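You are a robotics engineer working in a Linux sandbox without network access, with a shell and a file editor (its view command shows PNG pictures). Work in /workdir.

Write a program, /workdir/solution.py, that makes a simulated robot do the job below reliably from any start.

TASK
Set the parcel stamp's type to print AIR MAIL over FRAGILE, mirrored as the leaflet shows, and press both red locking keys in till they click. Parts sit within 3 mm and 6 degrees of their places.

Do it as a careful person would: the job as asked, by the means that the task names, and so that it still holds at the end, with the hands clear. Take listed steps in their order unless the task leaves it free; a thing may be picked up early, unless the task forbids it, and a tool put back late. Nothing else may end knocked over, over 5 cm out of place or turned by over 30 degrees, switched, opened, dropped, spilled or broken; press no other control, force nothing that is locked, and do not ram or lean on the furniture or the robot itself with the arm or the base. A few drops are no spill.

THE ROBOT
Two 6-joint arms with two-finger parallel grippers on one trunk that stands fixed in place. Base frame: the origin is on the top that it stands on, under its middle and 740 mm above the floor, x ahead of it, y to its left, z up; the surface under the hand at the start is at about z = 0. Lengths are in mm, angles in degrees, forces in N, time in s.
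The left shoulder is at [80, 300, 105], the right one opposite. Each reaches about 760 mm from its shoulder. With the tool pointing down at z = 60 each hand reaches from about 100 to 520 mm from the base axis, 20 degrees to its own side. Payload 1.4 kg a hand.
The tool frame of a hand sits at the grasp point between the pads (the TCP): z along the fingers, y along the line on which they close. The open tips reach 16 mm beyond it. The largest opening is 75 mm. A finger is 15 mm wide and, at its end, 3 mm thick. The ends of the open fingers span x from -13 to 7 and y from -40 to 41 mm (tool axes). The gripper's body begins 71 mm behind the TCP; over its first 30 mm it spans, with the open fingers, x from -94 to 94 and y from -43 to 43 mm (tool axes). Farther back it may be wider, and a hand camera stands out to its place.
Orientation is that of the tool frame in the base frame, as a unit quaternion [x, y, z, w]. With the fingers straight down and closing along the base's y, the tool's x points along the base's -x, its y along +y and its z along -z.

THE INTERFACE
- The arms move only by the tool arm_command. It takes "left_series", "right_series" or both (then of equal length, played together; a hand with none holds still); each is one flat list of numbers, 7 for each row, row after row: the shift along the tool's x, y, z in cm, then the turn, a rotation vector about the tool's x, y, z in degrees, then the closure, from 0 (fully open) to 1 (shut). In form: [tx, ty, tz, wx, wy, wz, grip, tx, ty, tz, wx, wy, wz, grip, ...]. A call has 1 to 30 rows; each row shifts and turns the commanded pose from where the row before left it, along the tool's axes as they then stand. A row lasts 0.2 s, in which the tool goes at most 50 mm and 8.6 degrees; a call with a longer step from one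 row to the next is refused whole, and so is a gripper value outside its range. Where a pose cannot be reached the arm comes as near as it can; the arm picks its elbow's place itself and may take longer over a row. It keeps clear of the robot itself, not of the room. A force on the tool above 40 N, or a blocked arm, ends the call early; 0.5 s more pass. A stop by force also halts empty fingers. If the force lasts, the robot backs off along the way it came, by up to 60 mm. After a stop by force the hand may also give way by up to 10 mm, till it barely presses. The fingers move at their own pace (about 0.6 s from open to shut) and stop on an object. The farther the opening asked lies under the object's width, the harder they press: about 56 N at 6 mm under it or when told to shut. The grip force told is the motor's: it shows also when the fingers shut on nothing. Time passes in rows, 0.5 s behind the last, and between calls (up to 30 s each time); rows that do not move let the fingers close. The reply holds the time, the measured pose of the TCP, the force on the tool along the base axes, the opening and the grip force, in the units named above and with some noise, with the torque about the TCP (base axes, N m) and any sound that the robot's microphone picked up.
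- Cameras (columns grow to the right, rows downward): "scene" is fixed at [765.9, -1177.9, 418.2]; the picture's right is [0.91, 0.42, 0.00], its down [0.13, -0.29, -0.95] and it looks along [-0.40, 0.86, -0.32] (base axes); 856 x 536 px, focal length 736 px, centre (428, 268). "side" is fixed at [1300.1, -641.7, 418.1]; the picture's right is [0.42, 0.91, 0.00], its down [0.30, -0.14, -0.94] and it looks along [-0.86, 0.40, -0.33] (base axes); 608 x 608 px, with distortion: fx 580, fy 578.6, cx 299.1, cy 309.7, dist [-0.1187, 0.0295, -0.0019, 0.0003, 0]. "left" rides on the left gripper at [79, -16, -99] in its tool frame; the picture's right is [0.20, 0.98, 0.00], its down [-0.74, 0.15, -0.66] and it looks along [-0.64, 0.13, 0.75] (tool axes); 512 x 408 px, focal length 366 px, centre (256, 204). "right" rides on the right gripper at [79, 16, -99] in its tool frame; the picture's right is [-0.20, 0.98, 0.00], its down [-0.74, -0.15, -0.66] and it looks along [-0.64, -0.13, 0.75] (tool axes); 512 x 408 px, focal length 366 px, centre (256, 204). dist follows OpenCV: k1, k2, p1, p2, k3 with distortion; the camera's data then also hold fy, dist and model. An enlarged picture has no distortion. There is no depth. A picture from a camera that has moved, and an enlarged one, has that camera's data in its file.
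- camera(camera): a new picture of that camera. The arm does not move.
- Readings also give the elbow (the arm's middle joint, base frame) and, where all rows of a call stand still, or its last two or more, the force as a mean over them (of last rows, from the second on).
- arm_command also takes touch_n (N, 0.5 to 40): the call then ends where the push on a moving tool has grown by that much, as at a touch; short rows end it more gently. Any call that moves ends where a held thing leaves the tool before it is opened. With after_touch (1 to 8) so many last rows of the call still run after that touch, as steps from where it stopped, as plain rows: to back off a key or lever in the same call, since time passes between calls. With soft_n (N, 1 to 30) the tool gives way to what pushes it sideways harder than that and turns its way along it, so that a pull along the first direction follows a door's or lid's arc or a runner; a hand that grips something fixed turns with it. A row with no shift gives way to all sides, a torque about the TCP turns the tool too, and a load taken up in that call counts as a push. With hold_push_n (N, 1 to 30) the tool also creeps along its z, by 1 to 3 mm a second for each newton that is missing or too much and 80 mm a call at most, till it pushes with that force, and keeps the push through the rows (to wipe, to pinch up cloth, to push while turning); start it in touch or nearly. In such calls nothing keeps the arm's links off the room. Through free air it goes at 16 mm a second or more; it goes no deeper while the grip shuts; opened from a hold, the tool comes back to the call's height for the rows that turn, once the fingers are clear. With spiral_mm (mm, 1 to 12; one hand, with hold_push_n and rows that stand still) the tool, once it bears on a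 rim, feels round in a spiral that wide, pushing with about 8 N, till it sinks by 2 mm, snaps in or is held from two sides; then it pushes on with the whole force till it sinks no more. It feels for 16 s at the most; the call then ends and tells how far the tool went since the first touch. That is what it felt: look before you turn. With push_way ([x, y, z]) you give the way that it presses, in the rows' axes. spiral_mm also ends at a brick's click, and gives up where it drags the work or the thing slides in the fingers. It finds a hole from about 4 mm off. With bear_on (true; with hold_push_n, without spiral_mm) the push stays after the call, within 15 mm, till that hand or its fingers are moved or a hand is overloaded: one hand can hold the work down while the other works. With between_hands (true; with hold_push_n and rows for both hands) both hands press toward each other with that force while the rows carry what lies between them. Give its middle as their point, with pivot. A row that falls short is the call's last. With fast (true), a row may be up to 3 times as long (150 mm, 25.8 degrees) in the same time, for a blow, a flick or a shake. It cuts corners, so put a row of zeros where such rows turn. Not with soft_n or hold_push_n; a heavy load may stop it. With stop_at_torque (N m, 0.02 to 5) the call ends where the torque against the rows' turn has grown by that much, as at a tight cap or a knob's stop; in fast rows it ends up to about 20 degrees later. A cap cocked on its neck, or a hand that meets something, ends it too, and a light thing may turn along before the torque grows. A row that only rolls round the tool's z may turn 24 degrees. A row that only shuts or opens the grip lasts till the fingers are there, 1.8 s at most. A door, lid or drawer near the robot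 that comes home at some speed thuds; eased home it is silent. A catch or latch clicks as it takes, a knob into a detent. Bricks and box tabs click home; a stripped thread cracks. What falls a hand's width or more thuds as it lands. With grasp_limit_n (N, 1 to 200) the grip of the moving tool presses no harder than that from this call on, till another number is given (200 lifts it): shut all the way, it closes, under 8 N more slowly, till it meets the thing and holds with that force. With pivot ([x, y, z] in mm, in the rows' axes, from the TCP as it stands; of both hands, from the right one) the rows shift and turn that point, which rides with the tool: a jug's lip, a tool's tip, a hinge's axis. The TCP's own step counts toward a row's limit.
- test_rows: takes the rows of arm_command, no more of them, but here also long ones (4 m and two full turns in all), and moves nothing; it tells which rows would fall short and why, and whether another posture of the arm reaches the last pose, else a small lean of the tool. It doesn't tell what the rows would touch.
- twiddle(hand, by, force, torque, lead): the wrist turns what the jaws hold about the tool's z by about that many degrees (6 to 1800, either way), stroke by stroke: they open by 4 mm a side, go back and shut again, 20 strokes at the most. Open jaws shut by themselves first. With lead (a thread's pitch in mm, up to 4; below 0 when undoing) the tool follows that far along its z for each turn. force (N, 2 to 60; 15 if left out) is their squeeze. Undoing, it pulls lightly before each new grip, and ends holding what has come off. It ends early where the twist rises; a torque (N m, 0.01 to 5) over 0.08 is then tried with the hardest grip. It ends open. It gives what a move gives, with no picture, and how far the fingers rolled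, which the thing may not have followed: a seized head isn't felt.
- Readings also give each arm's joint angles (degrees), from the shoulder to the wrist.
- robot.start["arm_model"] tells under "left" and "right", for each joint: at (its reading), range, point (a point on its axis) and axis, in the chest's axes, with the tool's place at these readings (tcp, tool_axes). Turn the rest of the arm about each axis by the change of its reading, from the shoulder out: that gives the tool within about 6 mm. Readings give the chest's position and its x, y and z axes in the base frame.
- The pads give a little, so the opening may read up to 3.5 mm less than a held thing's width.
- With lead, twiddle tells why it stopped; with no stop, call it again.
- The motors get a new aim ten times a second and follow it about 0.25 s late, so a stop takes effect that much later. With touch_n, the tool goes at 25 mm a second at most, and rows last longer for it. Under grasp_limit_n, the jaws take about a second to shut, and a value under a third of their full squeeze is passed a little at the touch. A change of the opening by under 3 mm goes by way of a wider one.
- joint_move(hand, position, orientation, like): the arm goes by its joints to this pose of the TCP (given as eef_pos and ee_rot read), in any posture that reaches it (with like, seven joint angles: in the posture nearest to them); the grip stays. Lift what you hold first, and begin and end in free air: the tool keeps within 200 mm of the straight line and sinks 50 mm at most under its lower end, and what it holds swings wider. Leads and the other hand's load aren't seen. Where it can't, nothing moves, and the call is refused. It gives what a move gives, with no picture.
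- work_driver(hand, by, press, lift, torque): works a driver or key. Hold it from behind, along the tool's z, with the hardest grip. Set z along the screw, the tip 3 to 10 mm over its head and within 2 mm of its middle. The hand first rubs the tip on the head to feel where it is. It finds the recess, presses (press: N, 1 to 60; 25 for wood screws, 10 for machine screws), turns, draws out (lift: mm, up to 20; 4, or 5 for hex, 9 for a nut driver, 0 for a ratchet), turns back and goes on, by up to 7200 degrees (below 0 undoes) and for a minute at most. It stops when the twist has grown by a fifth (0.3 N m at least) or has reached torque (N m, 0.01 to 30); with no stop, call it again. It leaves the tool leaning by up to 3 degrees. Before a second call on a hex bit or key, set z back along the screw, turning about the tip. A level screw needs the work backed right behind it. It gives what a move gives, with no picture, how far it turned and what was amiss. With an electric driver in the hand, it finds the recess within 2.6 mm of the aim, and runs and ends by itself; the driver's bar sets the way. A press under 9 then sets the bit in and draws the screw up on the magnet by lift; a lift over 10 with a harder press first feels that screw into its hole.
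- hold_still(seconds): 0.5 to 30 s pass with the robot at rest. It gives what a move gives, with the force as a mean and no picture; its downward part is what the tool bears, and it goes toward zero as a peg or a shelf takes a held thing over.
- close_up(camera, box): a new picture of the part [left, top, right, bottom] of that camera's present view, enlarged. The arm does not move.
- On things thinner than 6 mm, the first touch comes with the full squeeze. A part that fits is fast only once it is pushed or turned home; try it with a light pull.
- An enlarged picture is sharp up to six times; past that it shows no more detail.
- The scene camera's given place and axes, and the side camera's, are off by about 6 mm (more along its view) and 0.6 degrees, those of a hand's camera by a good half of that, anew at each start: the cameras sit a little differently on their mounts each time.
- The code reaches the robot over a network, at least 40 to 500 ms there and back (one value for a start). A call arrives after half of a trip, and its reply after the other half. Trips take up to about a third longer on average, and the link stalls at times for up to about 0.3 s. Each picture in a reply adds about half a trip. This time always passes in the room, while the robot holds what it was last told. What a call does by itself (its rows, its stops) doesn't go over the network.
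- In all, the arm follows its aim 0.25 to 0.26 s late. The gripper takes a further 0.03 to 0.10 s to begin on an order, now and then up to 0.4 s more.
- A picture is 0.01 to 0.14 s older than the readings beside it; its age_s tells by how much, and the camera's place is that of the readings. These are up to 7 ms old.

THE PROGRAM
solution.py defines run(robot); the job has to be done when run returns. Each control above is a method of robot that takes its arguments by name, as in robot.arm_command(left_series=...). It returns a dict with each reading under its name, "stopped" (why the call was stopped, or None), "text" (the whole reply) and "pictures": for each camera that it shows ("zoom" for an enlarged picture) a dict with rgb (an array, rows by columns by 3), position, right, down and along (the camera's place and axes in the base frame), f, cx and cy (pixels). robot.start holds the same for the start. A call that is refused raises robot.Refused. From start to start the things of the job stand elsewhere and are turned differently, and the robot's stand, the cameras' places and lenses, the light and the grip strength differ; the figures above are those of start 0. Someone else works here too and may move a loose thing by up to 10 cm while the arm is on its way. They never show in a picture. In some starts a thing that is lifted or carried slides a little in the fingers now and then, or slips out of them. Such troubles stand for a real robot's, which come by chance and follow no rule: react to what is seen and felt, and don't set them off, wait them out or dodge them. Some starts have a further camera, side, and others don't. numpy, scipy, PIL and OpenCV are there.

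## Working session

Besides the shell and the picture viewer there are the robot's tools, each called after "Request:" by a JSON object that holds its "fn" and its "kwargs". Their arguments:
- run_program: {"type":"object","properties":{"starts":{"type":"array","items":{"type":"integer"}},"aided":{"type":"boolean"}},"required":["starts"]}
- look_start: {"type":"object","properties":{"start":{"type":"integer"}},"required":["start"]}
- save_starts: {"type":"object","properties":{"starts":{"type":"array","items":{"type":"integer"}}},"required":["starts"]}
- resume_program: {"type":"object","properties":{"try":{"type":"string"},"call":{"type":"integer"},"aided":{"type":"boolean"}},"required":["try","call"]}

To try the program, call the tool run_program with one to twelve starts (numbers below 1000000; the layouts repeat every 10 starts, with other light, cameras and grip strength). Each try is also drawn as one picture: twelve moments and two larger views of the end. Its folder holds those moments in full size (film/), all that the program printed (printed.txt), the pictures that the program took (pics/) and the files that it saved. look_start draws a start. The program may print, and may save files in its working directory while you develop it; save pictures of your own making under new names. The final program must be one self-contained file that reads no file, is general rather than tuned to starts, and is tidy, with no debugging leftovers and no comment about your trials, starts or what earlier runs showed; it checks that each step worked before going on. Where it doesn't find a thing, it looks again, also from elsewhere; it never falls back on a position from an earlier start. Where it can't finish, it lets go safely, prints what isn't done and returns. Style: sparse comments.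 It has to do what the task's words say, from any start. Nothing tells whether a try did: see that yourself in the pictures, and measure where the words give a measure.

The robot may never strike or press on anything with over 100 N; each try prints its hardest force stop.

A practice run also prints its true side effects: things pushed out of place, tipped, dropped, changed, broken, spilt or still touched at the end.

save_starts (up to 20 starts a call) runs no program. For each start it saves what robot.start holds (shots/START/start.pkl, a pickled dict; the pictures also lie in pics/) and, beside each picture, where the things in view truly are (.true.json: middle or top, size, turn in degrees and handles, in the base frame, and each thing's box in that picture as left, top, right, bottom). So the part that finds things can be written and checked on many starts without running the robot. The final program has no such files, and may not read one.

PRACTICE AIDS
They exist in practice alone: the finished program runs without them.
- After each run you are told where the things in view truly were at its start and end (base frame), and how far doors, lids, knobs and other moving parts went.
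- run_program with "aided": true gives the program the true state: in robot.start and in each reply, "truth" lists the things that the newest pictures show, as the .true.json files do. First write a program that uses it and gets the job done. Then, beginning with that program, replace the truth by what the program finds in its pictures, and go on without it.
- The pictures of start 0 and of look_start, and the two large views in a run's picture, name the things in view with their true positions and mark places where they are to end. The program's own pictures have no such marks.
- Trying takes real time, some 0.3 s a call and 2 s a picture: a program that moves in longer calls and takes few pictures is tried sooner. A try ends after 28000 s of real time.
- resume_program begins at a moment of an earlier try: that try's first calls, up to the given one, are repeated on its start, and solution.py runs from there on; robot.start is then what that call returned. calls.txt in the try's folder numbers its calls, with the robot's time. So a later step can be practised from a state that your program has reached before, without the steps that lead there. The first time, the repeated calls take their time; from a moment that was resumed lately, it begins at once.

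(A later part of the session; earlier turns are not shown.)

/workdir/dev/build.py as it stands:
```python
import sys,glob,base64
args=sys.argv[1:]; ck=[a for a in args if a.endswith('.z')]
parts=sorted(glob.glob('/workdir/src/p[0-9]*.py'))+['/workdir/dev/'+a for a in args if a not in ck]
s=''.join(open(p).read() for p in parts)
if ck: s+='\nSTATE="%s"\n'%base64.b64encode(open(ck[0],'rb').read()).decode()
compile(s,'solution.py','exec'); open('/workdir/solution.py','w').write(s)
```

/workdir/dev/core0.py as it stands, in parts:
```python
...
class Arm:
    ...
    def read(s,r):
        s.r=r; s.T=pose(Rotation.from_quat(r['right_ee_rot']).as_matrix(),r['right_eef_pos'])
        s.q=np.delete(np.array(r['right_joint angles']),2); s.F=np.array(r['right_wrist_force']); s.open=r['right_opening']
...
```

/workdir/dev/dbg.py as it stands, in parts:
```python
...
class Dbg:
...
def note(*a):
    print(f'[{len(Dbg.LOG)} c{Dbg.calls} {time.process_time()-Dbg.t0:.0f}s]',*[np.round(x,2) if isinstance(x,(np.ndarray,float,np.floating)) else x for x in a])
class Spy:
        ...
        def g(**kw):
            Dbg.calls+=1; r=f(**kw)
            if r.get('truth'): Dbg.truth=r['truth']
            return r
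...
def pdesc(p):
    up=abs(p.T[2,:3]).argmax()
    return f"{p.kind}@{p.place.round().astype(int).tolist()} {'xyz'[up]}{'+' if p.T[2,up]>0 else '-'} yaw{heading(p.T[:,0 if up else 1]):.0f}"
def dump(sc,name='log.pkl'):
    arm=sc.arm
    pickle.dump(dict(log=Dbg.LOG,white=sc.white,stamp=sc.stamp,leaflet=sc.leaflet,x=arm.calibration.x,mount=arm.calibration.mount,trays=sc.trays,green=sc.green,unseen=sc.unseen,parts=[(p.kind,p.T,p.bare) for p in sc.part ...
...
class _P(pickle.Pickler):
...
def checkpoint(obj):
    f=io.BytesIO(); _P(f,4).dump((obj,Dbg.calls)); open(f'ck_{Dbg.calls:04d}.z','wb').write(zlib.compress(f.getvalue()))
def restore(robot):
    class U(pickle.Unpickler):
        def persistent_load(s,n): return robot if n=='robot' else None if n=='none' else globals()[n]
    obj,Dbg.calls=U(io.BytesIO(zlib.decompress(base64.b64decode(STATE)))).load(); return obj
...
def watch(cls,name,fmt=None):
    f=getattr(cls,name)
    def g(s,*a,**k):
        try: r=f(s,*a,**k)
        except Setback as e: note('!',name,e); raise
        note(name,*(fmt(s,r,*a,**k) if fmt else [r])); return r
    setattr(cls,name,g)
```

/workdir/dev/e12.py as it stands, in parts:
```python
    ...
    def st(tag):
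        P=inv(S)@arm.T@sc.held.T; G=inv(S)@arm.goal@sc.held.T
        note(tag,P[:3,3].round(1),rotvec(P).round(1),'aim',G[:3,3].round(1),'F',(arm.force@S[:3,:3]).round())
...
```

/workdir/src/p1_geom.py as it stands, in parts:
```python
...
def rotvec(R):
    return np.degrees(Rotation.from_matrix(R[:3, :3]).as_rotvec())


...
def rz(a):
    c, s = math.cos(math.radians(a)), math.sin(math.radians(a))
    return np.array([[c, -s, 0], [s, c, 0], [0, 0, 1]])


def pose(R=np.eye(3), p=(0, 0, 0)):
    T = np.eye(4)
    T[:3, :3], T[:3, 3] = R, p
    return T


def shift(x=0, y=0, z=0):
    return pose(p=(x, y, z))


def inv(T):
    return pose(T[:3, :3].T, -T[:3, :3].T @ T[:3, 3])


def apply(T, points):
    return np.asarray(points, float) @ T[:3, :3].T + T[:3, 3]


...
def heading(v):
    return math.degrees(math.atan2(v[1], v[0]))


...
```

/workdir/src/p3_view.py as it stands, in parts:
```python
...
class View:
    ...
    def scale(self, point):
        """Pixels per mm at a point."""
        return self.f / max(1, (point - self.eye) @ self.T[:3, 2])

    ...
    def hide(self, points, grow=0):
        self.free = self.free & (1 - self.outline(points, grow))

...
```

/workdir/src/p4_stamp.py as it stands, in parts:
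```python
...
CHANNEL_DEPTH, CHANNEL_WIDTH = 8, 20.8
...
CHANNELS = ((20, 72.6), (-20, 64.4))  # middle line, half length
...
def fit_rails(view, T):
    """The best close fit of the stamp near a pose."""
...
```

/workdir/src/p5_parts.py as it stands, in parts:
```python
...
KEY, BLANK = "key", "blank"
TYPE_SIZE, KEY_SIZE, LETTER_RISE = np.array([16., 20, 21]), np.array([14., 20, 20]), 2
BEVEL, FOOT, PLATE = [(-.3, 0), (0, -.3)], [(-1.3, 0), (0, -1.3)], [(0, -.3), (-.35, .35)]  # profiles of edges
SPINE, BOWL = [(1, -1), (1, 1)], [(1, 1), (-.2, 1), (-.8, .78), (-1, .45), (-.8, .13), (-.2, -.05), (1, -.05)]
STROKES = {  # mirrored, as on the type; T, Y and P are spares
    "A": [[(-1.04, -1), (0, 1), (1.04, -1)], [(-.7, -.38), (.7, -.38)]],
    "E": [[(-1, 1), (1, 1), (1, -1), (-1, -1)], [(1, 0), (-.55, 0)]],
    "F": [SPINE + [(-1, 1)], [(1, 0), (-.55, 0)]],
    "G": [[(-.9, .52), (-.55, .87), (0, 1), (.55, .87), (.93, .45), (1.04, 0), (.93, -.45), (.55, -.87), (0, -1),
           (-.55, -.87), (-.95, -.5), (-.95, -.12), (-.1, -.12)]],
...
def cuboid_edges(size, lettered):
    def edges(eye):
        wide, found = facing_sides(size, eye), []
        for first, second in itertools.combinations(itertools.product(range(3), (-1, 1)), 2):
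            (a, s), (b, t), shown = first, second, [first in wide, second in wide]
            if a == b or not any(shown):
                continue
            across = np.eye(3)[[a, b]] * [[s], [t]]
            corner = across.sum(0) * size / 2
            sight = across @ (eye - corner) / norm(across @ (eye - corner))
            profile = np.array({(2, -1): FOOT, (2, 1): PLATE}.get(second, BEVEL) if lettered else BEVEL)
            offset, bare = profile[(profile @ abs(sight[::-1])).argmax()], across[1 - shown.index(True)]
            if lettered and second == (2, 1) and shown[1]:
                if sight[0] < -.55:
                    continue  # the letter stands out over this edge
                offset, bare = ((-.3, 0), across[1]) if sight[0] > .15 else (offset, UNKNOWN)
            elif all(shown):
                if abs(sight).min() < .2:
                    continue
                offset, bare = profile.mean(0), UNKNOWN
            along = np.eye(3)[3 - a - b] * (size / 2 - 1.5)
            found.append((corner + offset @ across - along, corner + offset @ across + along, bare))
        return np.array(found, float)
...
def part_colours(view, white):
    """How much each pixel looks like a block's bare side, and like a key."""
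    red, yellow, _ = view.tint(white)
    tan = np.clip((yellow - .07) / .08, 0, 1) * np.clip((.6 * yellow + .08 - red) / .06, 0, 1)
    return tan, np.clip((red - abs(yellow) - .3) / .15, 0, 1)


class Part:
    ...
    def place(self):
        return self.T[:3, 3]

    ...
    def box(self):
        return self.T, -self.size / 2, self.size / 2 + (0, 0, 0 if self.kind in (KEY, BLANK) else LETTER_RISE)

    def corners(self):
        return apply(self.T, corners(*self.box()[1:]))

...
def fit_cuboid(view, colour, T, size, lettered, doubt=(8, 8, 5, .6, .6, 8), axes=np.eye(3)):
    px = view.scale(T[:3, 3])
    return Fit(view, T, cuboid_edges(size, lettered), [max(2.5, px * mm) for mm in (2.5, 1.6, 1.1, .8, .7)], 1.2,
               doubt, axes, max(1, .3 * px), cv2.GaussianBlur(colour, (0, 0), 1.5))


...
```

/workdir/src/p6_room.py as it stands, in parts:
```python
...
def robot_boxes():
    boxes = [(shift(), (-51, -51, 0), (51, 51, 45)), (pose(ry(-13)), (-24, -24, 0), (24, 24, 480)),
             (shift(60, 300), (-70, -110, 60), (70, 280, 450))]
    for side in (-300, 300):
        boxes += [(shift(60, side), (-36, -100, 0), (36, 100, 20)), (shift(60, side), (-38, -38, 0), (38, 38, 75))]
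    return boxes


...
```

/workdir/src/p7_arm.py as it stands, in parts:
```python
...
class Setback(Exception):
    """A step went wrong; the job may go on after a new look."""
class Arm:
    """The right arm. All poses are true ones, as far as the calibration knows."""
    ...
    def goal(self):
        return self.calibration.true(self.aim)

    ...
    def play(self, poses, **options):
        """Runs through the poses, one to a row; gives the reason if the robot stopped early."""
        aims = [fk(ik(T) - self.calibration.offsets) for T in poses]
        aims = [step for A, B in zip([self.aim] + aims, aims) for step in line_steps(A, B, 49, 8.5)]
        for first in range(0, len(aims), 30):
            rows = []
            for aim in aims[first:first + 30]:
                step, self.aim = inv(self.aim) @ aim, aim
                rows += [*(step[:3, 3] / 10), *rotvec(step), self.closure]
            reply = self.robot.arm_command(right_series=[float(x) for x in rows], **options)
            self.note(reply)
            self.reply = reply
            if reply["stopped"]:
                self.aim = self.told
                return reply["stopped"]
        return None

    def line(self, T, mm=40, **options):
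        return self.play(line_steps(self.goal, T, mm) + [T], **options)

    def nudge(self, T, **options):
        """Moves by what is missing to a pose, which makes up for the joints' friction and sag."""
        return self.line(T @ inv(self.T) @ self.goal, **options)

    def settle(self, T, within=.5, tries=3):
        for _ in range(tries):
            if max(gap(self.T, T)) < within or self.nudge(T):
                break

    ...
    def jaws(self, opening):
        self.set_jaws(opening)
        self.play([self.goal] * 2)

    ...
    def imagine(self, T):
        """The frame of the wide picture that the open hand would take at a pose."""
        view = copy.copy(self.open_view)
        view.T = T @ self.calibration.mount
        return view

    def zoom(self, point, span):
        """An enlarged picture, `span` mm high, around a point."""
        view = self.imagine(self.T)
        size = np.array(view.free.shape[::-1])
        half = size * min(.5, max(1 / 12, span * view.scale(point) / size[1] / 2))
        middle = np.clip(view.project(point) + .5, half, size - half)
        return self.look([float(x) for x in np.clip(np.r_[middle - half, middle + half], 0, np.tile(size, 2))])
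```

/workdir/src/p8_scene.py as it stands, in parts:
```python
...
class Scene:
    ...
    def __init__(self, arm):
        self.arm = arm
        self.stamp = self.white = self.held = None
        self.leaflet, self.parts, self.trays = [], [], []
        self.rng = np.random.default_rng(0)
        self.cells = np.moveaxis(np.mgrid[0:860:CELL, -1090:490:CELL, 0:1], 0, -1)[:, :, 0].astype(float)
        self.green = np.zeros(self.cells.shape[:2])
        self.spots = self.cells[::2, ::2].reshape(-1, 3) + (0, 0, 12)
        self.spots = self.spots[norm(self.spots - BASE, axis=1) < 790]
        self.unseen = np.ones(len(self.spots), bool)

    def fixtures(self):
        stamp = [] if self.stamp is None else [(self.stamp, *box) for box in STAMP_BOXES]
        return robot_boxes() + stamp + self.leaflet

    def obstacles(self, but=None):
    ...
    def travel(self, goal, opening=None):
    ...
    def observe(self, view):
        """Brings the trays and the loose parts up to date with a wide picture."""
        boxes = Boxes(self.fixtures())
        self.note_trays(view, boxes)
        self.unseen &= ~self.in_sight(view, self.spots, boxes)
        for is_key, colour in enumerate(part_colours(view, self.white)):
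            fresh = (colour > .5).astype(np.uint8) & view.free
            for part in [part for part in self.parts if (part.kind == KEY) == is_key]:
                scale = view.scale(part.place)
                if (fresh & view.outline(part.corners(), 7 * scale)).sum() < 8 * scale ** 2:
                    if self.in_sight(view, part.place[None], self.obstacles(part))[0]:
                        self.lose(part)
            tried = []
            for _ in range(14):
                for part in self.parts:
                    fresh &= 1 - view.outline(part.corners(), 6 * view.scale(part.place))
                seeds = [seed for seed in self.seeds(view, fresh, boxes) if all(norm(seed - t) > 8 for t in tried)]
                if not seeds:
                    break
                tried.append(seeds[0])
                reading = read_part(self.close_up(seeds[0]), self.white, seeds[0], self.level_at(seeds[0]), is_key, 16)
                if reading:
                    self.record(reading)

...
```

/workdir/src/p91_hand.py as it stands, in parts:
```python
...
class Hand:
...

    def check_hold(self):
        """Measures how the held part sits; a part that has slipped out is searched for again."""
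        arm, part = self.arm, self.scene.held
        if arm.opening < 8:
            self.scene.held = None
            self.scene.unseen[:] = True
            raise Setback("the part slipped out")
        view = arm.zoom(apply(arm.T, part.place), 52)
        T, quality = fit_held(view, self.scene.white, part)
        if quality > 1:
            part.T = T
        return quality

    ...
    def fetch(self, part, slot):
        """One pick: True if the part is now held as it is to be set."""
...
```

Request:
{"fn": "resume_program", "kwargs": {"try": "runs/015_start0", "call": 155}}

```text
start 0: the program ran to its end; ended at 479 s after 34 calls; force stops 0; side effects: ts a0 is still touched; picture: runs/017_start0/film.png
truly, at the start (base frame, mm): letter a type block middle [100.0, -38.0, 12.0], turned -82.0 degrees; letter a type block middle [325.0, 181.0, 12.0], turned 74.0 degrees; letter i type block middle [236.0, -297.0, 12.0], turned 5.0 degrees; letter i type block middle [384.0, -64.0, 12.0], turned 125.0 degrees; letter i type block middle [363.0, -385.0, 12.0], turned 8.0 degrees; letter r type block middle [736.0, -264.0, 12.0], turned -28.0 degrees; letter r type block middle [354.0, -463.0, 12.0], turned 149.0 degrees; blank type block middle [416.0, -588.0, 11.0], turned -126.0 degrees; letter m type block middle [330.0, -331.0, 12.0], turned 155.0 degrees; letter l type block middle [457.0, -196.0, 12.0], turned -30.0 degrees; letter l type block middle [612.0, -231.0, 12.0], turned -49.0 degrees; letter f type block middle [64.0, -161.0, 12.0], turned -7.0 degrees; letter g type block middle [65.0, -82.0, 12.0], turned -13.0 degrees; letter e type block middle [142.0, 84.0, 12.0], turned -81.0 degrees; locking key middle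 [508.0, -342.0, 10.0], turned -2.0 degrees; locking key middle [741.0, -504.0, 10.0], turned -115.0 degrees
truly, at the end (base frame, mm): letter a type block middle [429.0, -279.0, 100.0], turned -45.0 degrees; letter a type block middle [325.0, 181.0, 12.0], turned 74.0 degrees; letter i type block middle [236.0, -297.0, 12.0], turned 5.0 degrees; letter i type block middle [384.0, -64.0, 12.0], turned 125.0 degrees; letter i type block middle [363.0, -385.0, 12.0], turned 8.0 degrees; letter r type block middle [736.0, -264.0, 12.0], turned -28.0 degrees; letter r type block middle [354.0, -463.0, 12.0], turned 149.0 degrees; blank type block middle [416.0, -588.0, 11.0], turned -126.0 degrees; letter m type block middle [330.0, -331.0, 12.0], turned 155.0 degrees; letter l type block middle [457.0, -196.0, 12.0], turned -30.0 degrees; letter l type block middle [612.0, -231.0, 12.0], turned -49.0 degrees; letter f type block middle [64.0, -161.0, 12.0], turned -7.0 degrees; letter g type block middle [65.0, -82.0, 12.0], turned -13.0 degrees; letter e type block middle [142.0, 84.0, 12.0], turned -81.0 degrees; locking key middle [508.0, -342.0, 10.0], turned -2.0 degrees; locking key middle [741.0, -504.0, 10.0], turned -115.0 degrees
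 [ 0.9 -0.7  0. ] aim [46.5 18.2  5.6] F [-0. -1.  2.]
{'stopped': 'stopped in row 10 (right hand): it sank and bears again, or is held from two sides; the commanded pose is now the measured one', 'clock': 407.5, 'the right tool went since the first touch': [-6.1, -0.8, -7.5], 'stopped in row 10 (right hand)': 'it sank and bears again, or is held from two sides; the commanded pose is now the measured one'}
[2 c170 1s]   still [46.5 18.1  5.7] [ 0.8 -0.8 -0.1] aim [46.5 18.2  5.6] F [-1. -1.  2.]
[2 c171 1s]   up [46.7 18.  19.4] [ 0.8 -0.8 -0.1] aim [46.5 18.1 20.7] F [-2. -1. -2.]
[2 c172 1s] dy -2.5 hover [50.2 17.4 14.2] [-0.  -0.  -0.3] aim [50.  17.5 15.5] F [-3. -4. -1.]
[2 c173 1s]   spiral None 17.9s [47.9 18.8  4. ] [ 0.8 -3.2  0.1] aim [50.  17.5 15.5] F [ 3.  3. 13.]
{'stopped': None, 'clock': 429.0, 'the right tool went since the first touch': [-0.7, 0.5, 0.0]}
[2 c174 1s]   still [47.9 18.9  4. ] [ 0.8 -3.2  0.1] aim [50.  17.5 15.5] F [ 3.  2. 13.]
[2 c175 1s]   up [40.3 17.6 11.7] [ 0.5 -0.7  0.2] aim [47.9 18.9 19. ] F [-3. -3. -2.]
[2 c179 1s] dy 3.7 hover [51.2 25.  16.2] [ 0.6 -0.3 -0.2] aim [61.2 26.8 22.5] F [-0.  0.  1.]
[2 c180 1s]   spiral stopped in row 10 (right hand): it sank and bears again, or is held from two sides; the commanded pose is now the measured one 17.2s [50.7 17.8  5.7] [ 2.2 -0.5  0.1] aim [50.7 17.8  5.7] F [0. 0. 2.]
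{'stopped': 'stopped in row 10 (right hand): it sank and bears again, or is held from two sides; the commanded pose is now the measured one', 'clock': 453.1, 'the right tool went since the first touch': [-4.6, -5.6, -7.2], 'stopped in row 10 (right hand)': 'it sank and bears again, or is held from two sides; the commanded pose is now the measured one'}
[2 c181 2s]   still [50.7 17.7  5.7] [ 2.2 -0.5  0.2] aim [50.7 17.8  5.7] F [-0.  1.  3.]
[2 c182 2s]   up [50.7 17.8 19.1] [ 2.2 -0.5  0.2] aim [50.8 17.7 20.7] F [-2. -2. -2.]
[2 c184 2s] dy -3.7 hover [50.1 15.9 14.3] [-0.3  0.1 -0. ] aim [50.2 15.8 14.3] F [-3. -4. -2.]
[2 c185 2s]   spiral None 17.3s [51.5 12.9 12.3] [ 0.1 -0.7  0.3] aim [50.2 15.8 14.3] F [4. 3. 7.]
{'stopped': None, 'clock': 475.2, 'the right tool went since the first touch': [0.0, -4.0, 0.1]}
[2 c186 2s]   still [51.4 13.  12.3] [ 0.1 -0.7  0.3] aim [50.2 15.8 14.3] F [3. 2. 8.]
[2 c187 2s]   up [49.  11.1 24.1] [-0.6 -0.1  0.2] aim [51.4 13.  27.3] F [-2. -2. -2.]
[3 c188 2s] [ 2.46 -0.35 14.37] [   0.63 -166.4     0.4 ]
[4 c189 3s] [-0.16 -0.34 -0.32  0.04 -0.04 -0.09] 0.83
```

```bash
cd /workdir; head -c 2200 runs/017_start0/printed.txt
```

```text
[2 c157 1s] [-0.82 -0.63  0.79  0.14 -0.17 -0.  ] 0.76
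[2 c161 1s] dy 0 hover [50.9 20.8 15. ] [ 0.2 -0.3 -0.1] aim [52.9 20.6 15.1] F [-1. -2. -1.]
[2 c162 1s]   spiral None 18.1s [46.8 20.9  4.7] [-0.1 -3.1  0.1] aim [52.9 20.6 15.1] F [ 1. -5.  7.]
{'stopped': None, 'clock': 388.0, 'the right tool went since the first touch': [-0.9, 1.3, 0.1]}
[2 c163 1s]   still [46.8 20.9  4.7] [-0.1 -3.1  0.1] aim [52.9 20.6 15.1] F [ 0. -6.  6.]
[2 c164 1s]   up [38.5 22.1 14.3] [-0.2 -0.9  0.3] aim [46.9 21.  19.7] F [-2. -3. -2.]
[2 c168 1s] dy 2.5 hover [50.8 22.2 13.5] [ 0.  -0.2  0.1] aim [61.7 19.  20.1] F [3. 5. 1.]
[2 c169 1s]   spiral stopped in row 10 (right hand): it sank and bears again, or is held from two sides; the commanded pose is now the measured one 12.7s [46.5 18.2  5.6] [ 0.9 -0.7  0. ] aim [46.5 18.2  5.6] F [-0. -1.  2.]
{'stopped': 'stopped in row 10 (right hand): it sank and bears again, or is held from two sides; the commanded pose is now the measured one', 'clock': 407.5, 'the right tool went since the first touch': [-6.1, -0.8, -7.5], 'stopped in row 10 (right hand)': 'it sank and bears again, or is held from two sides; the commanded pose is now the measured one'}
[2 c170 1s]   still [46.5 18.1  5.7] [ 0.8 -0.8 -0.1] aim [46.5 18.2  5.6] F [-1. -1.  2.]
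[2 c171 1s]   up [46.7 18.  19.4] [ 0.8 -0.8 -0.1] aim [46.5 18.1 20.7] F [-2. -1. -2.]
[2 c172 1s] dy -2.5 hover [50.2 17.4 14.2] [-0.  -0.  -0.3] aim [50.  17.5 15.5] F [-3. -4. -1.]
[2 c173 1s]   spiral None 17.9s [47.9 18.8  4. ] [ 0.8 -3.2  0.1] aim [50.  17.5 15.5] F [ 3.  3. 13.]
{'stopped': None, 'clock': 429.0, 'the right tool went since the first touch': [-0.7, 0.5, 0.0]}
[2 c174 1s]   still [47.9 18.9  4. ] [ 0.8 -3.2  0.1] aim [50.  17.5 15.5] F [ 3.  2. 13.]
[2 c175 1s]   up [40.3 17.6 11.7] [ 0.5 -0.7  0.2] aim [47.9 18.9 19. ] F [-3. -3. -2.]
[2 c179 1s] dy 3.7 hover [51.2 25.  16.2] [ 0.6 -0.3 -0.2] aim [61.2 26.8 22.5] F [-0.  0.  1.]
[2 c180 1s]   spiral stopped in row 10 (right hand): it sank and bears again, or is held from two sides; the commanded pose is now the measured one 17.2s [50.7 17.8  5.7] [ 2.2 -0.5  0.1] aim [50.7 17.8  5.7] F [0. 0. 2.]
{'stopped': 'stopped in ro
```

```bash
cd /workdir/dev; python3 - <<'E'
p='/workdir/src/p5_parts.py'; s=open(p).read()
s=s.replace("            corner = across.sum(0) * size / 2\n","            corner = across.sum(0) * (size / 2 + HALO)\n")
s=s.replace("BEVEL, FOOT,","HALO = .1  # a part's colour seems to reach this far beyond it\nBEVEL, FOOT,")
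open(p,'w').write(s)

p='/workdir/src/p8_scene.py'; s=open(p).read()
s=s.replace('''        self.leaflet, self.parts, self.trays = [], [], []
''','''        self.leaflet, self.parts, self.trays = [], [], []
        self.rows = [[] for _ in CHANNELS]  # the parts that are set, in the stamp's frame
''')
s=s.replace('''        return robot_boxes() + stamp + self.leaflet
''','''        return robot_boxes() + stamp + self.leaflet + [part.box() for part in self.set_parts()]

    def set_parts(self):
        return [part.at(self.stamp @ part.T) for row in self.rows for part in row]
''')
s=s.replace('''            for _ in range(14):
                for part in self.parts:
''','''            for _ in range(14):
                for part in self.parts + self.set_parts():
''')
open(p,'w').write(s)

p='/workdir/src/p7_arm.py'; s=open(p).read()
s=s.replace('''            self.reply = reply
''','''            self.reply = reply
            self.sounds += [line for line in reply["text"].lower().splitlines() if "click" in line]
''')
open(p,'w').write(s)

p='/workdir/src/p91_hand.py'; s=open(p).read()
s=s.replace('''    def check_hold(self):
        """Measures how the held part sits; a part that has slipped out is searched for again."""
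        arm, part = self.arm, self.scene.held
        if arm.opening < 8:
            self.scene.held = None
            self.scene.unseen[:] = True
            raise Setback("the part slipped out")
        view = arm.zoom(apply(arm.T, part.place), 52)
''','''    def feel_hold(self):
        if self.arm.opening < 8:
            self.scene.held = None
            self.scene.unseen[:] = True
            raise Setback("the part slipped out")

    def check_hold(self, view=None):
        """Measures how the held part sits."""
        arm, part = self.arm, self.scene.held
        self.feel_hold()
        view = view or arm.zoom(apply(arm.T, part.place), 52)
''')
open(p,'w').write(s)
E
cat > /workdir/src/p92_set.py <<'E'


# ---------------------------------------------------------------- setting the type

TEXT = ([*"AIR", BLANK, *"MAIL"], [*"FRAGILE"])  # each row from the end at the stamp's +x, then its key
TYPE_PITCH = 16.22
GIVE = .1  # mm that the arm bends, unread, for each newton


def slot_of(row, index):
    """A part's place in the stamp's frame."""
    middle, half = CHANNELS[row]
    if index == len(TEXT[row]):
        return shift(KEY_SIZE[0] / 2 + .6 - half, middle, KEY_SIZE[2] / 2 - CHANNEL_DEPTH)
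    return shift(half - TYPE_PITCH * (index + .5) - .1, middle, TYPE_SIZE[2] / 2 - CHANNEL_DEPTH)


class Setter:
    """Sets a held part in its channel. Places are in the stamp's frame, as the last close look showed it."""

    def __init__(self, hand):
        self.hand, self.scene, self.arm = hand, hand.scene, hand.arm
        self.stamp = self.scene.stamp

    def held_at(self):
        return inv(self.stamp) @ self.arm.T @ self.scene.held.T

    def tool_for(self, T):
        return self.stamp @ T @ inv(self.scene.held.T)

    def measure(self, slot):
        """A close look at the stamp around a slot."""
        scene = self.scene
        view = self.arm.zoom(apply(scene.stamp, (slot[0, 3] - 12, slot[1, 3] / 3, 0)), 115)
        bare = copy.copy(view)
        for part in scene.set_parts() + scene.parts + ([scene.held.at(view.hand @ scene.held.T)] if scene.held else []):
            bare.hide(part.corners(), 2 * view.scale(scene.stamp[:3, 3]))
        fit = fit_rails(bare, scene.stamp)
        if fit.quality() < .5:
            raise Setback("the stamp is not where it was")
        self.stamp = fit.T
        scene.stamp = pose(rz(heading(fit.T[:, 0])), fit.T[:3, 3])
        self.quality = fit.quality()
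        return view

    def standing(self, view, part):
        """Where a picture shows a part that stands in a channel, and how well that explains it."""
        colour, lettered, found = part_colours(view, self.scene.white)[part.kind == KEY], part.kind in STROKES, []
        for x in (0, -3, 3):
            fit = fit_cuboid(view, colour, self.stamp @ shift(x) @ part.T, part.size, lettered,
                             (4, .6, .1, .3, .5, .6), self.stamp[:3, :3])
            found.append((fit.quality(), inv(self.stamp) @ fit.T))
        quality, T = max(found, key=lambda f: f[0])
        return T, quality

    def press(self, T, clear):
        """Lowers the part onto a place from `clear` mm above it; gives the height at which it bears."""
        arm = self.arm
        above = self.tool_for(shift(z=clear) @ T)
        arm.line(shift(z=above[2, 3] - arm.T[2, 3]) @ arm.goal, 6)
        arm.settle(above, .6, 4)
        self.hand.feel_hold()
        arm.nudge(self.tool_for(shift(z=-3) @ T), mm=3)
        self.hand.feel_hold()
        return self.held_at()[2, 3] + GIVE * max(0, arm.force[2])

    def seat(self, T, offsets, rail=None):
        """Tries a place and others close by till the part goes down between the rails."""
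        heights = {}
        clear = CHANNEL_DEPTH + 4
        for offset in offsets:
            heights[offset] = self.press(shift(*offset) @ T, clear)
            best = min(heights, key=heights.get)
            if heights[best] < max(T[2, 3] + 3.5, max(*heights.values(), rail or 0) - 4):
                if best == offset or self.press(shift(*best) @ T, clear) < heights[best] + 2:
                    return
        raise Setback("the part does not go into the channel")

    def hover(self, T, slot):
        hand, scene = self.hand, self.scene
        self.stamp = scene.stamp
        scene.travel(self.tool_for(shift(z=CHANNEL_DEPTH + 22) @ T))
        hand.feel_hold()
        self.arm.line(self.tool_for(shift(z=CHANNEL_DEPTH + 7) @ T), 8)
        hand.feel_hold()
        hand.check_hold(self.measure(slot))

    def slide(self, x):
        """Eases the seated part along the channel."""
        for _ in range(4):
            at = self.held_at()
            if abs(x - at[0, 3]) < .5:
                break
            self.arm.line(shift(*self.stamp[:3, 0] * np.clip(x - at[0, 3], -7, 7)) @ self.arm.goal, 3)

    def unload(self):
        lag = self.arm.T[2, 3] - self.arm.goal[2, 3]
        self.arm.line(shift(z=max(0, lag - 1)) @ self.arm.goal, 3)

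    def set_block(self, row):
        scene, index = self.scene, len(self.scene.rows[row])
        slot, part = slot_of(row, index), scene.held
        self.hover(shift(-5) @ slot, slot)
        self.seat(shift(-5) @ slot, [(0, y) for y in (0, -1.8, 1.8, -3.5, 3.5)])
        self.unload()
        self.slide(slot[0, 3])
        if index == len(TEXT[row]) - 1:
            T, quality = self.standing(self.measure(slot), part.at(slot))
            if quality > .6:
                self.slide(self.held_at()[0, 3] + slot[0, 3] - T[0, 3])
        self.release(row, slot)

    def release(self, row, slot):
        scene, part = self.scene, self.scene.held
        self.arm.jaws(26)
        scene.held, part.T = None, slot
        scene.rows[row].append(part)
        self.arm.line(shift(z=30) @ self.arm.goal, 12)
        T, quality = self.standing(self.measure(slot), part)
        part.T = T
        return T[:3, 3] - slot[:3, 3], quality

    def set_key(self, row):
        arm, scene = self.arm, self.scene
        slot, key = slot_of(row, len(TEXT[row])), scene.held
        beside = shift(-5) @ slot
        self.hover(beside, slot)
        rail = self.press(shift(z=CHANNEL_DEPTH - 2) @ beside, 6)
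        sight = apply(inv(arm.T), arm.imagine(arm.T).eye) - key.place
        error = np.clip(rail - slot[2, 3] - CHANNEL_DEPTH, -5, 5)
        key.T = shift(*-sight * error / (arm.T[2, :3] @ sight)) @ key.T
        heard = len(arm.sounds)
        self.seat(slot, [(x, y) for x in (0, 1, 2) for y in (0, -1.8, 1.8)], rail - error)
        for _ in range(4):
            if len(arm.sounds) > heard or arm.line(shift(z=-3) @ arm.goal, 3):
                break
        self.unload()
        self.release(row, slot)
        return len(arm.sounds) > heard
E
cat > watch.py <<'E'
watch(Scene,'reread',lambda s,r,p:(r,pdesc(p),round(p.bottom,1)))
watch(Hand,'plan',lambda s,g,p,*a:(p.kind,g and f'final={g.final} p{g.pitch}>{g.release} o{g.opening:.0f} e{g.ease:.1f}'))
watch(Hand,'check_hold',lambda s,q,*a:(q,s.arm.opening,s.scene.held.place.round(1),np.degrees(np.arcsin((s.arm.T@s.scene.held.T)[2,:3].clip(-1,1))).round()))
watch(Setter,'press',lambda s,h,T,c:(T[:2,3].round(1),'h',h,s.held_at()[:2,3].round(1),'F',s.arm.force[2]))
watch(Setter,'measure',lambda s,v,*a:(s.quality,s.stamp[:3,3].round(1),heading(s.stamp[:,0])))
watch(Setter,'slide',lambda s,r,x:(x,s.held_at()[:3,3].round(1)))
watch(Setter,'standing',lambda s,r,v,p:(p.kind,(r[0][:3,3]-p.place).round(1),rotvec(r[0]).round(),r[1]))
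watch(Setter,'set_key',lambda s,r,*a:(r,s.arm.sounds))
E
cat > e13.py <<'E'
_line=Arm.line
def run(robot):
    robot=Spy(robot); h=restore(robot); sc=h.scene; arm=h.arm; Dbg.LOG=[]; sc.rows=[[],[]]; st=Setter(h)
    try:
        st.set_block(0); checkpoint(h)
        p=min([p for p in sc.parts if p.kind==KEY],key=lambda p:p.place[0]); slot=sc.stamp@slot_of(1,7)
        while not h.fetch(p,slot): pass
        checkpoint(h)
        def ln(s,T,*a,**k):
            r=_line(s,T,*a,**k)
            if sc.held: note('   line',r,st.held_at()[:3,3].round(1),(inv(st.stamp)@arm.goal@sc.held.T)[:3,3].round(1),arm.force.round(),[k for k in arm.reply if not k.startswith(('left','right','chest','text','pic','clock','stopped'))])
            return r
        Arm.line=ln
        st.set_key(1)
    finally: dump(sc)
E
python3 build.py dbg.py watch.py e13.py ../runs/015_start0/ck_0155.z
```

```text
(no output)
```

Request:
{"fn": "resume_program", "kwargs": {"try": "runs/015_start0", "call": 155}}

```text
start 0: the program crashed; ended at 503 s after 109 calls; force stops 0; side effects: ts stamp is still touched; ts key0 is still touched; picture: runs/018_start0/film.png
truly, at the start (base frame, mm): letter a type block middle [100.0, -38.0, 12.0], turned -82.0 degrees; letter a type block middle [325.0, 181.0, 12.0], turned 74.0 degrees; letter i type block middle [236.0, -297.0, 12.0], turned 5.0 degrees; letter i type block middle [384.0, -64.0, 12.0], turned 125.0 degrees; letter i type block middle [363.0, -385.0, 12.0], turned 8.0 degrees; letter r type block middle [736.0, -264.0, 12.0], turned -28.0 degrees; letter r type block middle [354.0, -463.0, 12.0], turned 149.0 degrees; blank type block middle [416.0, -588.0, 11.0], turned -126.0 degrees; letter m type block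 middle [330.0, -331.0, 12.0], turned 155.0 degrees; letter l type block middle [457.0, -196.0, 12.0], turned -30.0 degrees; letter l type block middle [612.0, -231.0, 12.0], turned -49.0 degrees; letter f type block middle [64.0, -161.0, 12.0], turned -7.0 degrees; letter g type block middle [65.0, -82.0, 12.0], turned -13.0 degrees; letter e type block middle [142.0, 84.0, 12.0], turned -81.0 degrees; locking key middle [508.0, -342.0, 10.0], turned -2.0 degrees; locking key middle [741.0, -504.0, 10.0], turned -115.0 degrees
truly, at the end (base frame, mm): letter a type block middle [445.0, -282.0, 80.0], turned -45.0 degrees; letter a type block middle [325.0, 181.0, 12.0], turned 74.0 degrees; letter i type block middle [236.0, -297.0, 12.0], turned 5.0 degrees; letter i type block middle [384.0, -64.0, 12.0], turned 125.0 degrees; letter i type block middle [363.0, -385.0, 12.0], turned 8.0 degrees; letter r type block middle [736.0, -264.0, 12.0], turned -28.0 degrees; letter r type block middle [354.0, -463.0, 12.0], turned 149.0 degrees; blank type block middle [416.0, -588.0, 11.0], turned -126.0 degrees; letter m type block middle [330.0, -331.0, 12.0], turned 155.0 degrees; letter l type block middle [457.0, -196.0, 12.0], turned -30.0 degrees; letter l type block middle [612.0, -231.0, 12.0], turned -49.0 degrees; letter f type block middle [64.0, -161.0, 12.0], turned -7.0 degrees; letter g type block middle [65.0, -82.0, 12.0], turned -13.0 degrees; letter e type block middle [142.0, 84.0, 12.0], turned -81.0 degrees; locking key middle [331.0, -225.0, 87.0], turned -46.0 degrees; locking key middle [741.0, -504.0, 10.0], turned -115.0 degrees
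5  -2. ] [ 1. -2. 23.] []
[9 c247 8s] press [-55.8 -18.2] h 10.16 [-56.9 -18.6] F 23.1
[9 c248 9s]    line None [-56.7 -18.1   9.3] [-54.8 -19.4   4.2] [-3. -1.  6.] []
[9 c249 9s]    line None [-55.1 -19.5  11.3] [-53.  -21.4   8.9] [-4. -0. -2.] []
[9 c250 9s]    line None [-53.4 -20.2  13.2] [-52.7 -22.   11.6] [ 0.  0. -2.] []
[9 c251 9s]    line None [-54.7 -20.2  13.5] [-54.  -21.8  12.4] [ 1.  0. -1.] []
[9 c252 9s]    line None [-55.8 -21.    7.8] [-54.1 -21.6  -2.2] [ 1. -1. 22.] []
[9 c252 9s] press [-54.8 -20. ] h 9.97 [-55.8 -21. ] F 22.0
[9 c253 9s]    line None [-55.6 -20.6   9.2] [-54.1 -21.6   4.1] [-4. -2.  4.] []
[9 c254 9s]    line None [-54.8 -21.7  10.3] [-53.3 -22.7   8.9] [ 1.  0. -2.] []
[9 c255 9s]    line None [-54.9 -21.   13.8] [-53.3 -22.8  12.5] [-3. -0. -2.] []
[9 c256 9s]    line None [-55.2 -21.2  15.1] [-53.2 -23.6  12.7] [-3. -2. -2.] []
[9 c257 9s]    line None [-55.4 -22.1  14. ] [-52.8 -24.2  11.7] [1. 1. 0.] []
[9 c258 9s]    line None [-55.5 -24.4   6.5] [-52.2 -23.9  -3.3] [ 2. -0. 24.] []
[9 c258 9s] press [-54.8 -21.8] h 8.96 [-55.5 -24.4] F 24.2
[9 c259 9s]    line None [-54.8 -23.    9.2] [-52.3 -23.9   4.1] [-5.  1.  7.] []
[9 c260 9s]    line None [-54.5 -17.9  11.2] [-52.3 -19.1   9. ] [-3. -2. -1.] []
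[9 c261 9s]    line None [-54.6 -17.7  13.7] [-52.6 -19.4  11.8] [-1. -1. -1.] []
[9 c262 9s]    line None [-53.6 -17.9  14.3] [-52.8 -19.9  12. ] [4. 1. 1.] []
[9 c263 9s]    line None [-54.6 -17.9  14. ] [-54.  -20.2  11.7] [3. 0. 0.] []
[9 c264 9s]    line None [-56.4 -20.2   7.1] [-54.1 -20.4  -3.3] [-1. -3. 24.] []
[9 c264 9s] press [-54.8 -18.2] h 9.47 [-56.4 -20.2] F 24.1
[9 c264 9s] ! set_key the part does not go into the channel
Traceback (most recent call last):
  File "solution.py", line 1719, in run
    st.set_key(1)
    ~~~~~~~~~~^^^
  File "solution.py", line 1694, in g
    try: r=f(s,*a,**k)
           ~^^^^^^^^^^
  File "solution.py", line 1645, in set_key
    self.seat(slot, [(x, y) for x in (0, 1, 2) for y in (0, -1.8, 1.8)], rail - error)
    ~~~~~~~~~^^^^^^^^^^^^^^^^^^^^^^^^^^^^^^^^^^^^^^^^^^^^^^^^^^^^^^^^^^^^^^^^^^^^^^^^^
  File "solution.py", line 1589, in seat
    raise Setback("the part does not go into the channel")
<run_path>.Setback: the part does not go into the channel
```

```bash
cd /workdir; head -c 2600 runs/018_start0/printed.txt
```

```text
[1 c158 1s] measure 0.68 [ 385.6 -253.6   77. ] -46.59
[1 c158 1s] check_hold 1.61 18.9 [ 4.   0.3 11.1] [-1. -0. 88.]
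[1 c162 1s] press [59.4 20. ] h 7.52 [59.1 19.6] F 11.2
[1 c166 1s] press [59.4 18.2] h 7.61 [59.4 18.1] F 17.0
[1 c169 1s] press [59.4 21.8] h 7.61 [58.9 20.3] F 15.8
[1 c175 1s] press [59.4 16.5] h 13.38 [58.3 14.2] F 24.9
[1 c181 2s] press [59.4 20. ] h 7.88 [60.  20.8] F 12.8
[1 c186 2s] slide 64.39 [63.1 20.3  7.9]
[2 c189 3s] measure 0.81 [ 386.7 -254.3   76.6] -46.79
[2 c189 3s] standing A [-0.1 -0.1  0. ] [-0.  0.  0.] 0.77
[2 c189 3s] plan key final=True p12>12 o36 e2.0
[3 c191 4s] reread True key@[516, -351, 2] z+ yaw177 -8.3
[4 c192 4s] plan key final=True p12>12 o36 e1.4
[5 c194 5s] reread True key@[512, -349, 7] z+ yaw176 -3.1
[6 c195 5s] plan key final=True p12>12 o36 e2.0
[7 c198 6s] reread True key@[514, -350, 6] z+ yaw177 -4.1
[8 c204 6s] check_hold 1.93 19.0 [-2.9 -0.  14.6] [ 3.  0. 87.]
[8 c206 6s]    line None [-65.  -20.6  19.3] [-61.8 -20.   17. ] [2. 1. 0.] []
[9 c207 8s] measure 0.86 [ 384.8 -255.4   76.6] -46.49
[9 c207 8s] check_hold 1.88 19.0 [-2.7 -0.  14.2] [-1. -0. 88.]
[9 c208 8s]    line None [-64.4 -18.5  13.8] [-61.7 -17.5  11.6] [2. 2. 2.] []
[9 c209 8s]    line None [-62.3 -18.8  13.7] [-59.  -19.   11.8] [ 1.  0. -0.] []
[9 c210 8s]    line None [-61.4 -19.3  13.7] [-58.5 -20.2  12.1] [2. 1. 1.] []
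[9 c211 8s]    line None [-61.4 -20.9  13.5] [-58.9 -20.9  12.4] [4. 2. 1.] []
[9 c212 8s]    line None [-61.6 -20.3  14.5] [-59.3 -20.   12.9] [2. 0. 1.] []
[9 c213 8s]    line None [-61.2 -20.3   5.4] [-59.5 -19.8   3.4] [-3. -1. -1.] []
[9 c213 8s] press [-61.8 -20. ] h 5.38 [-61.2 -20.3] F -0.9
[9 c214 8s]    line None [-65.8 -18.3  12.7] [-64.3 -18.9  12. ] [-2. -0. -1.] []
[9 c215 8s]    line None [-57.  -19.9  15.5] [-55.3 -20.7  13.3] [-4. -1. -2.] []
[9 c216 8s]    line None [-57.1 -20.1  15.3] [-55.1 -20.8  11.8] [-1.  0.  1.] []
[9 c217 8s]    line None [-56.  -21.1  13.1] [-54.8 -20.7  10.5] [-1. -0.  0.] []
[9 c218 8s]    line None [-56.9 -20.6  13. ] [-55.5 -19.5  11.4] [3. 1. 1.] []
[9 c219 8s]    line None [-57.9 -21.    7.1] [-55.4 -18.9  -2.6] [ 0. -1. 23.] []
[9 c219 8s] press [-56.8 -20. ] h 9.47 [-57.9 -21. ] F 23.4
[9 c220 8s]    line None [-57.3 -20.4   8.9] [-55.5 -18.9   4.3] [-3. -2.  8.] []
[9 c221 8s]    line None [-56.2 -19.9  11.2] [-54.9 -20.4   9.3] [-4. -1. -0.] []
[9 c222 8s]    line None [-56.5 -21.7  12.9] [-55.5 -22.3  12. ] [-3.  0. -2.] []
[9 c223 8s]    line None [-56.7 -20.9  14.7] [-55.8 -22.5  13.1] [ 2.  1. -0.] []
[9 c224 8s]    line None [-57.5 -22.5  13.8] [-5
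```

```bash
cd /workdir; ls; wc -l src/*.py dev/*.py; ls runs; nproc; free -g
```

```text
dev
pics
runs
shots
solution.py
src
start0
v
    71 src/p1_geom.py
    61 src/p2_kin.py
   170 src/p3_view.py
   186 src/p4_stamp.py
   236 src/p5_parts.py
    85 src/p6_room.py
   117 src/p7_arm.py
   317 src/p8_scene.py
   269 src/p91_hand.py
   139 src/p92_set.py
    40 dev/armfit.py
     6 dev/build.py
    79 dev/core0.py
    46 dev/dbg.py
    19 dev/e10.py
    17 dev/e11.py
    18 dev/e12.py
    15 dev/e13.py
    16 dev/e2.py
     8 dev/e3.py
    28 dev/e4.py
    13 dev/e5.py
    24 dev/e6.py
    31 dev/e7.py
    14 dev/e8.py
    16 dev/e9.py
    20 dev/fing.py
    29 dev/fing2.py
    27 dev/kin0.py
    33 dev/lib.py
    24 dev/mock.py
    11 dev/mont.py
    28 dev/ov.py
    11 dev/pics.py
    12 dev/t1.py
    22 dev/t_blk.py
    23 dev/t_cal.py
    11 dev/t_cal2.py
    19 dev/t_cal3.py
    21 dev/t_dims.py
     7 dev/t_font.py
    15 dev/t_hold.py
    13 dev/t_ins.py
    12 dev/t_ins2.py
    25 dev/t_lay.py
    10 dev/t_plan.py
    18 dev/t_reach.py
    13 dev/t_read.py
    58 dev/t_shape.py
     8 dev/t_z.py
    24 dev/util.py
    24 dev/vis0.py
   104 dev/vis1.py
   100 dev/vis2.py
     8 dev/watch.py
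  2771 total
002_start5
003_start9
004_start0
005_start0
006_start0
006_start5
007_start0
008_start0
009_start0
010_start10
010_start11
010_start12
010_start13
010_start14
010_start15
010_start16
010_start17
010_start18
010_start19
011_start10
011_start11
011_start12
011_start13
011_start14
011_start15
011_start16
011_start17
011_start18
011_start19
012_start22
012_start25
012_start29
013_start22
014_start5
015_start0
016_start0
017_start0
018_start0
2
               total        used        free      shared  buff/cache   available
Mem:               3           0           3           0           0           3
Swap:              0           0           0
```

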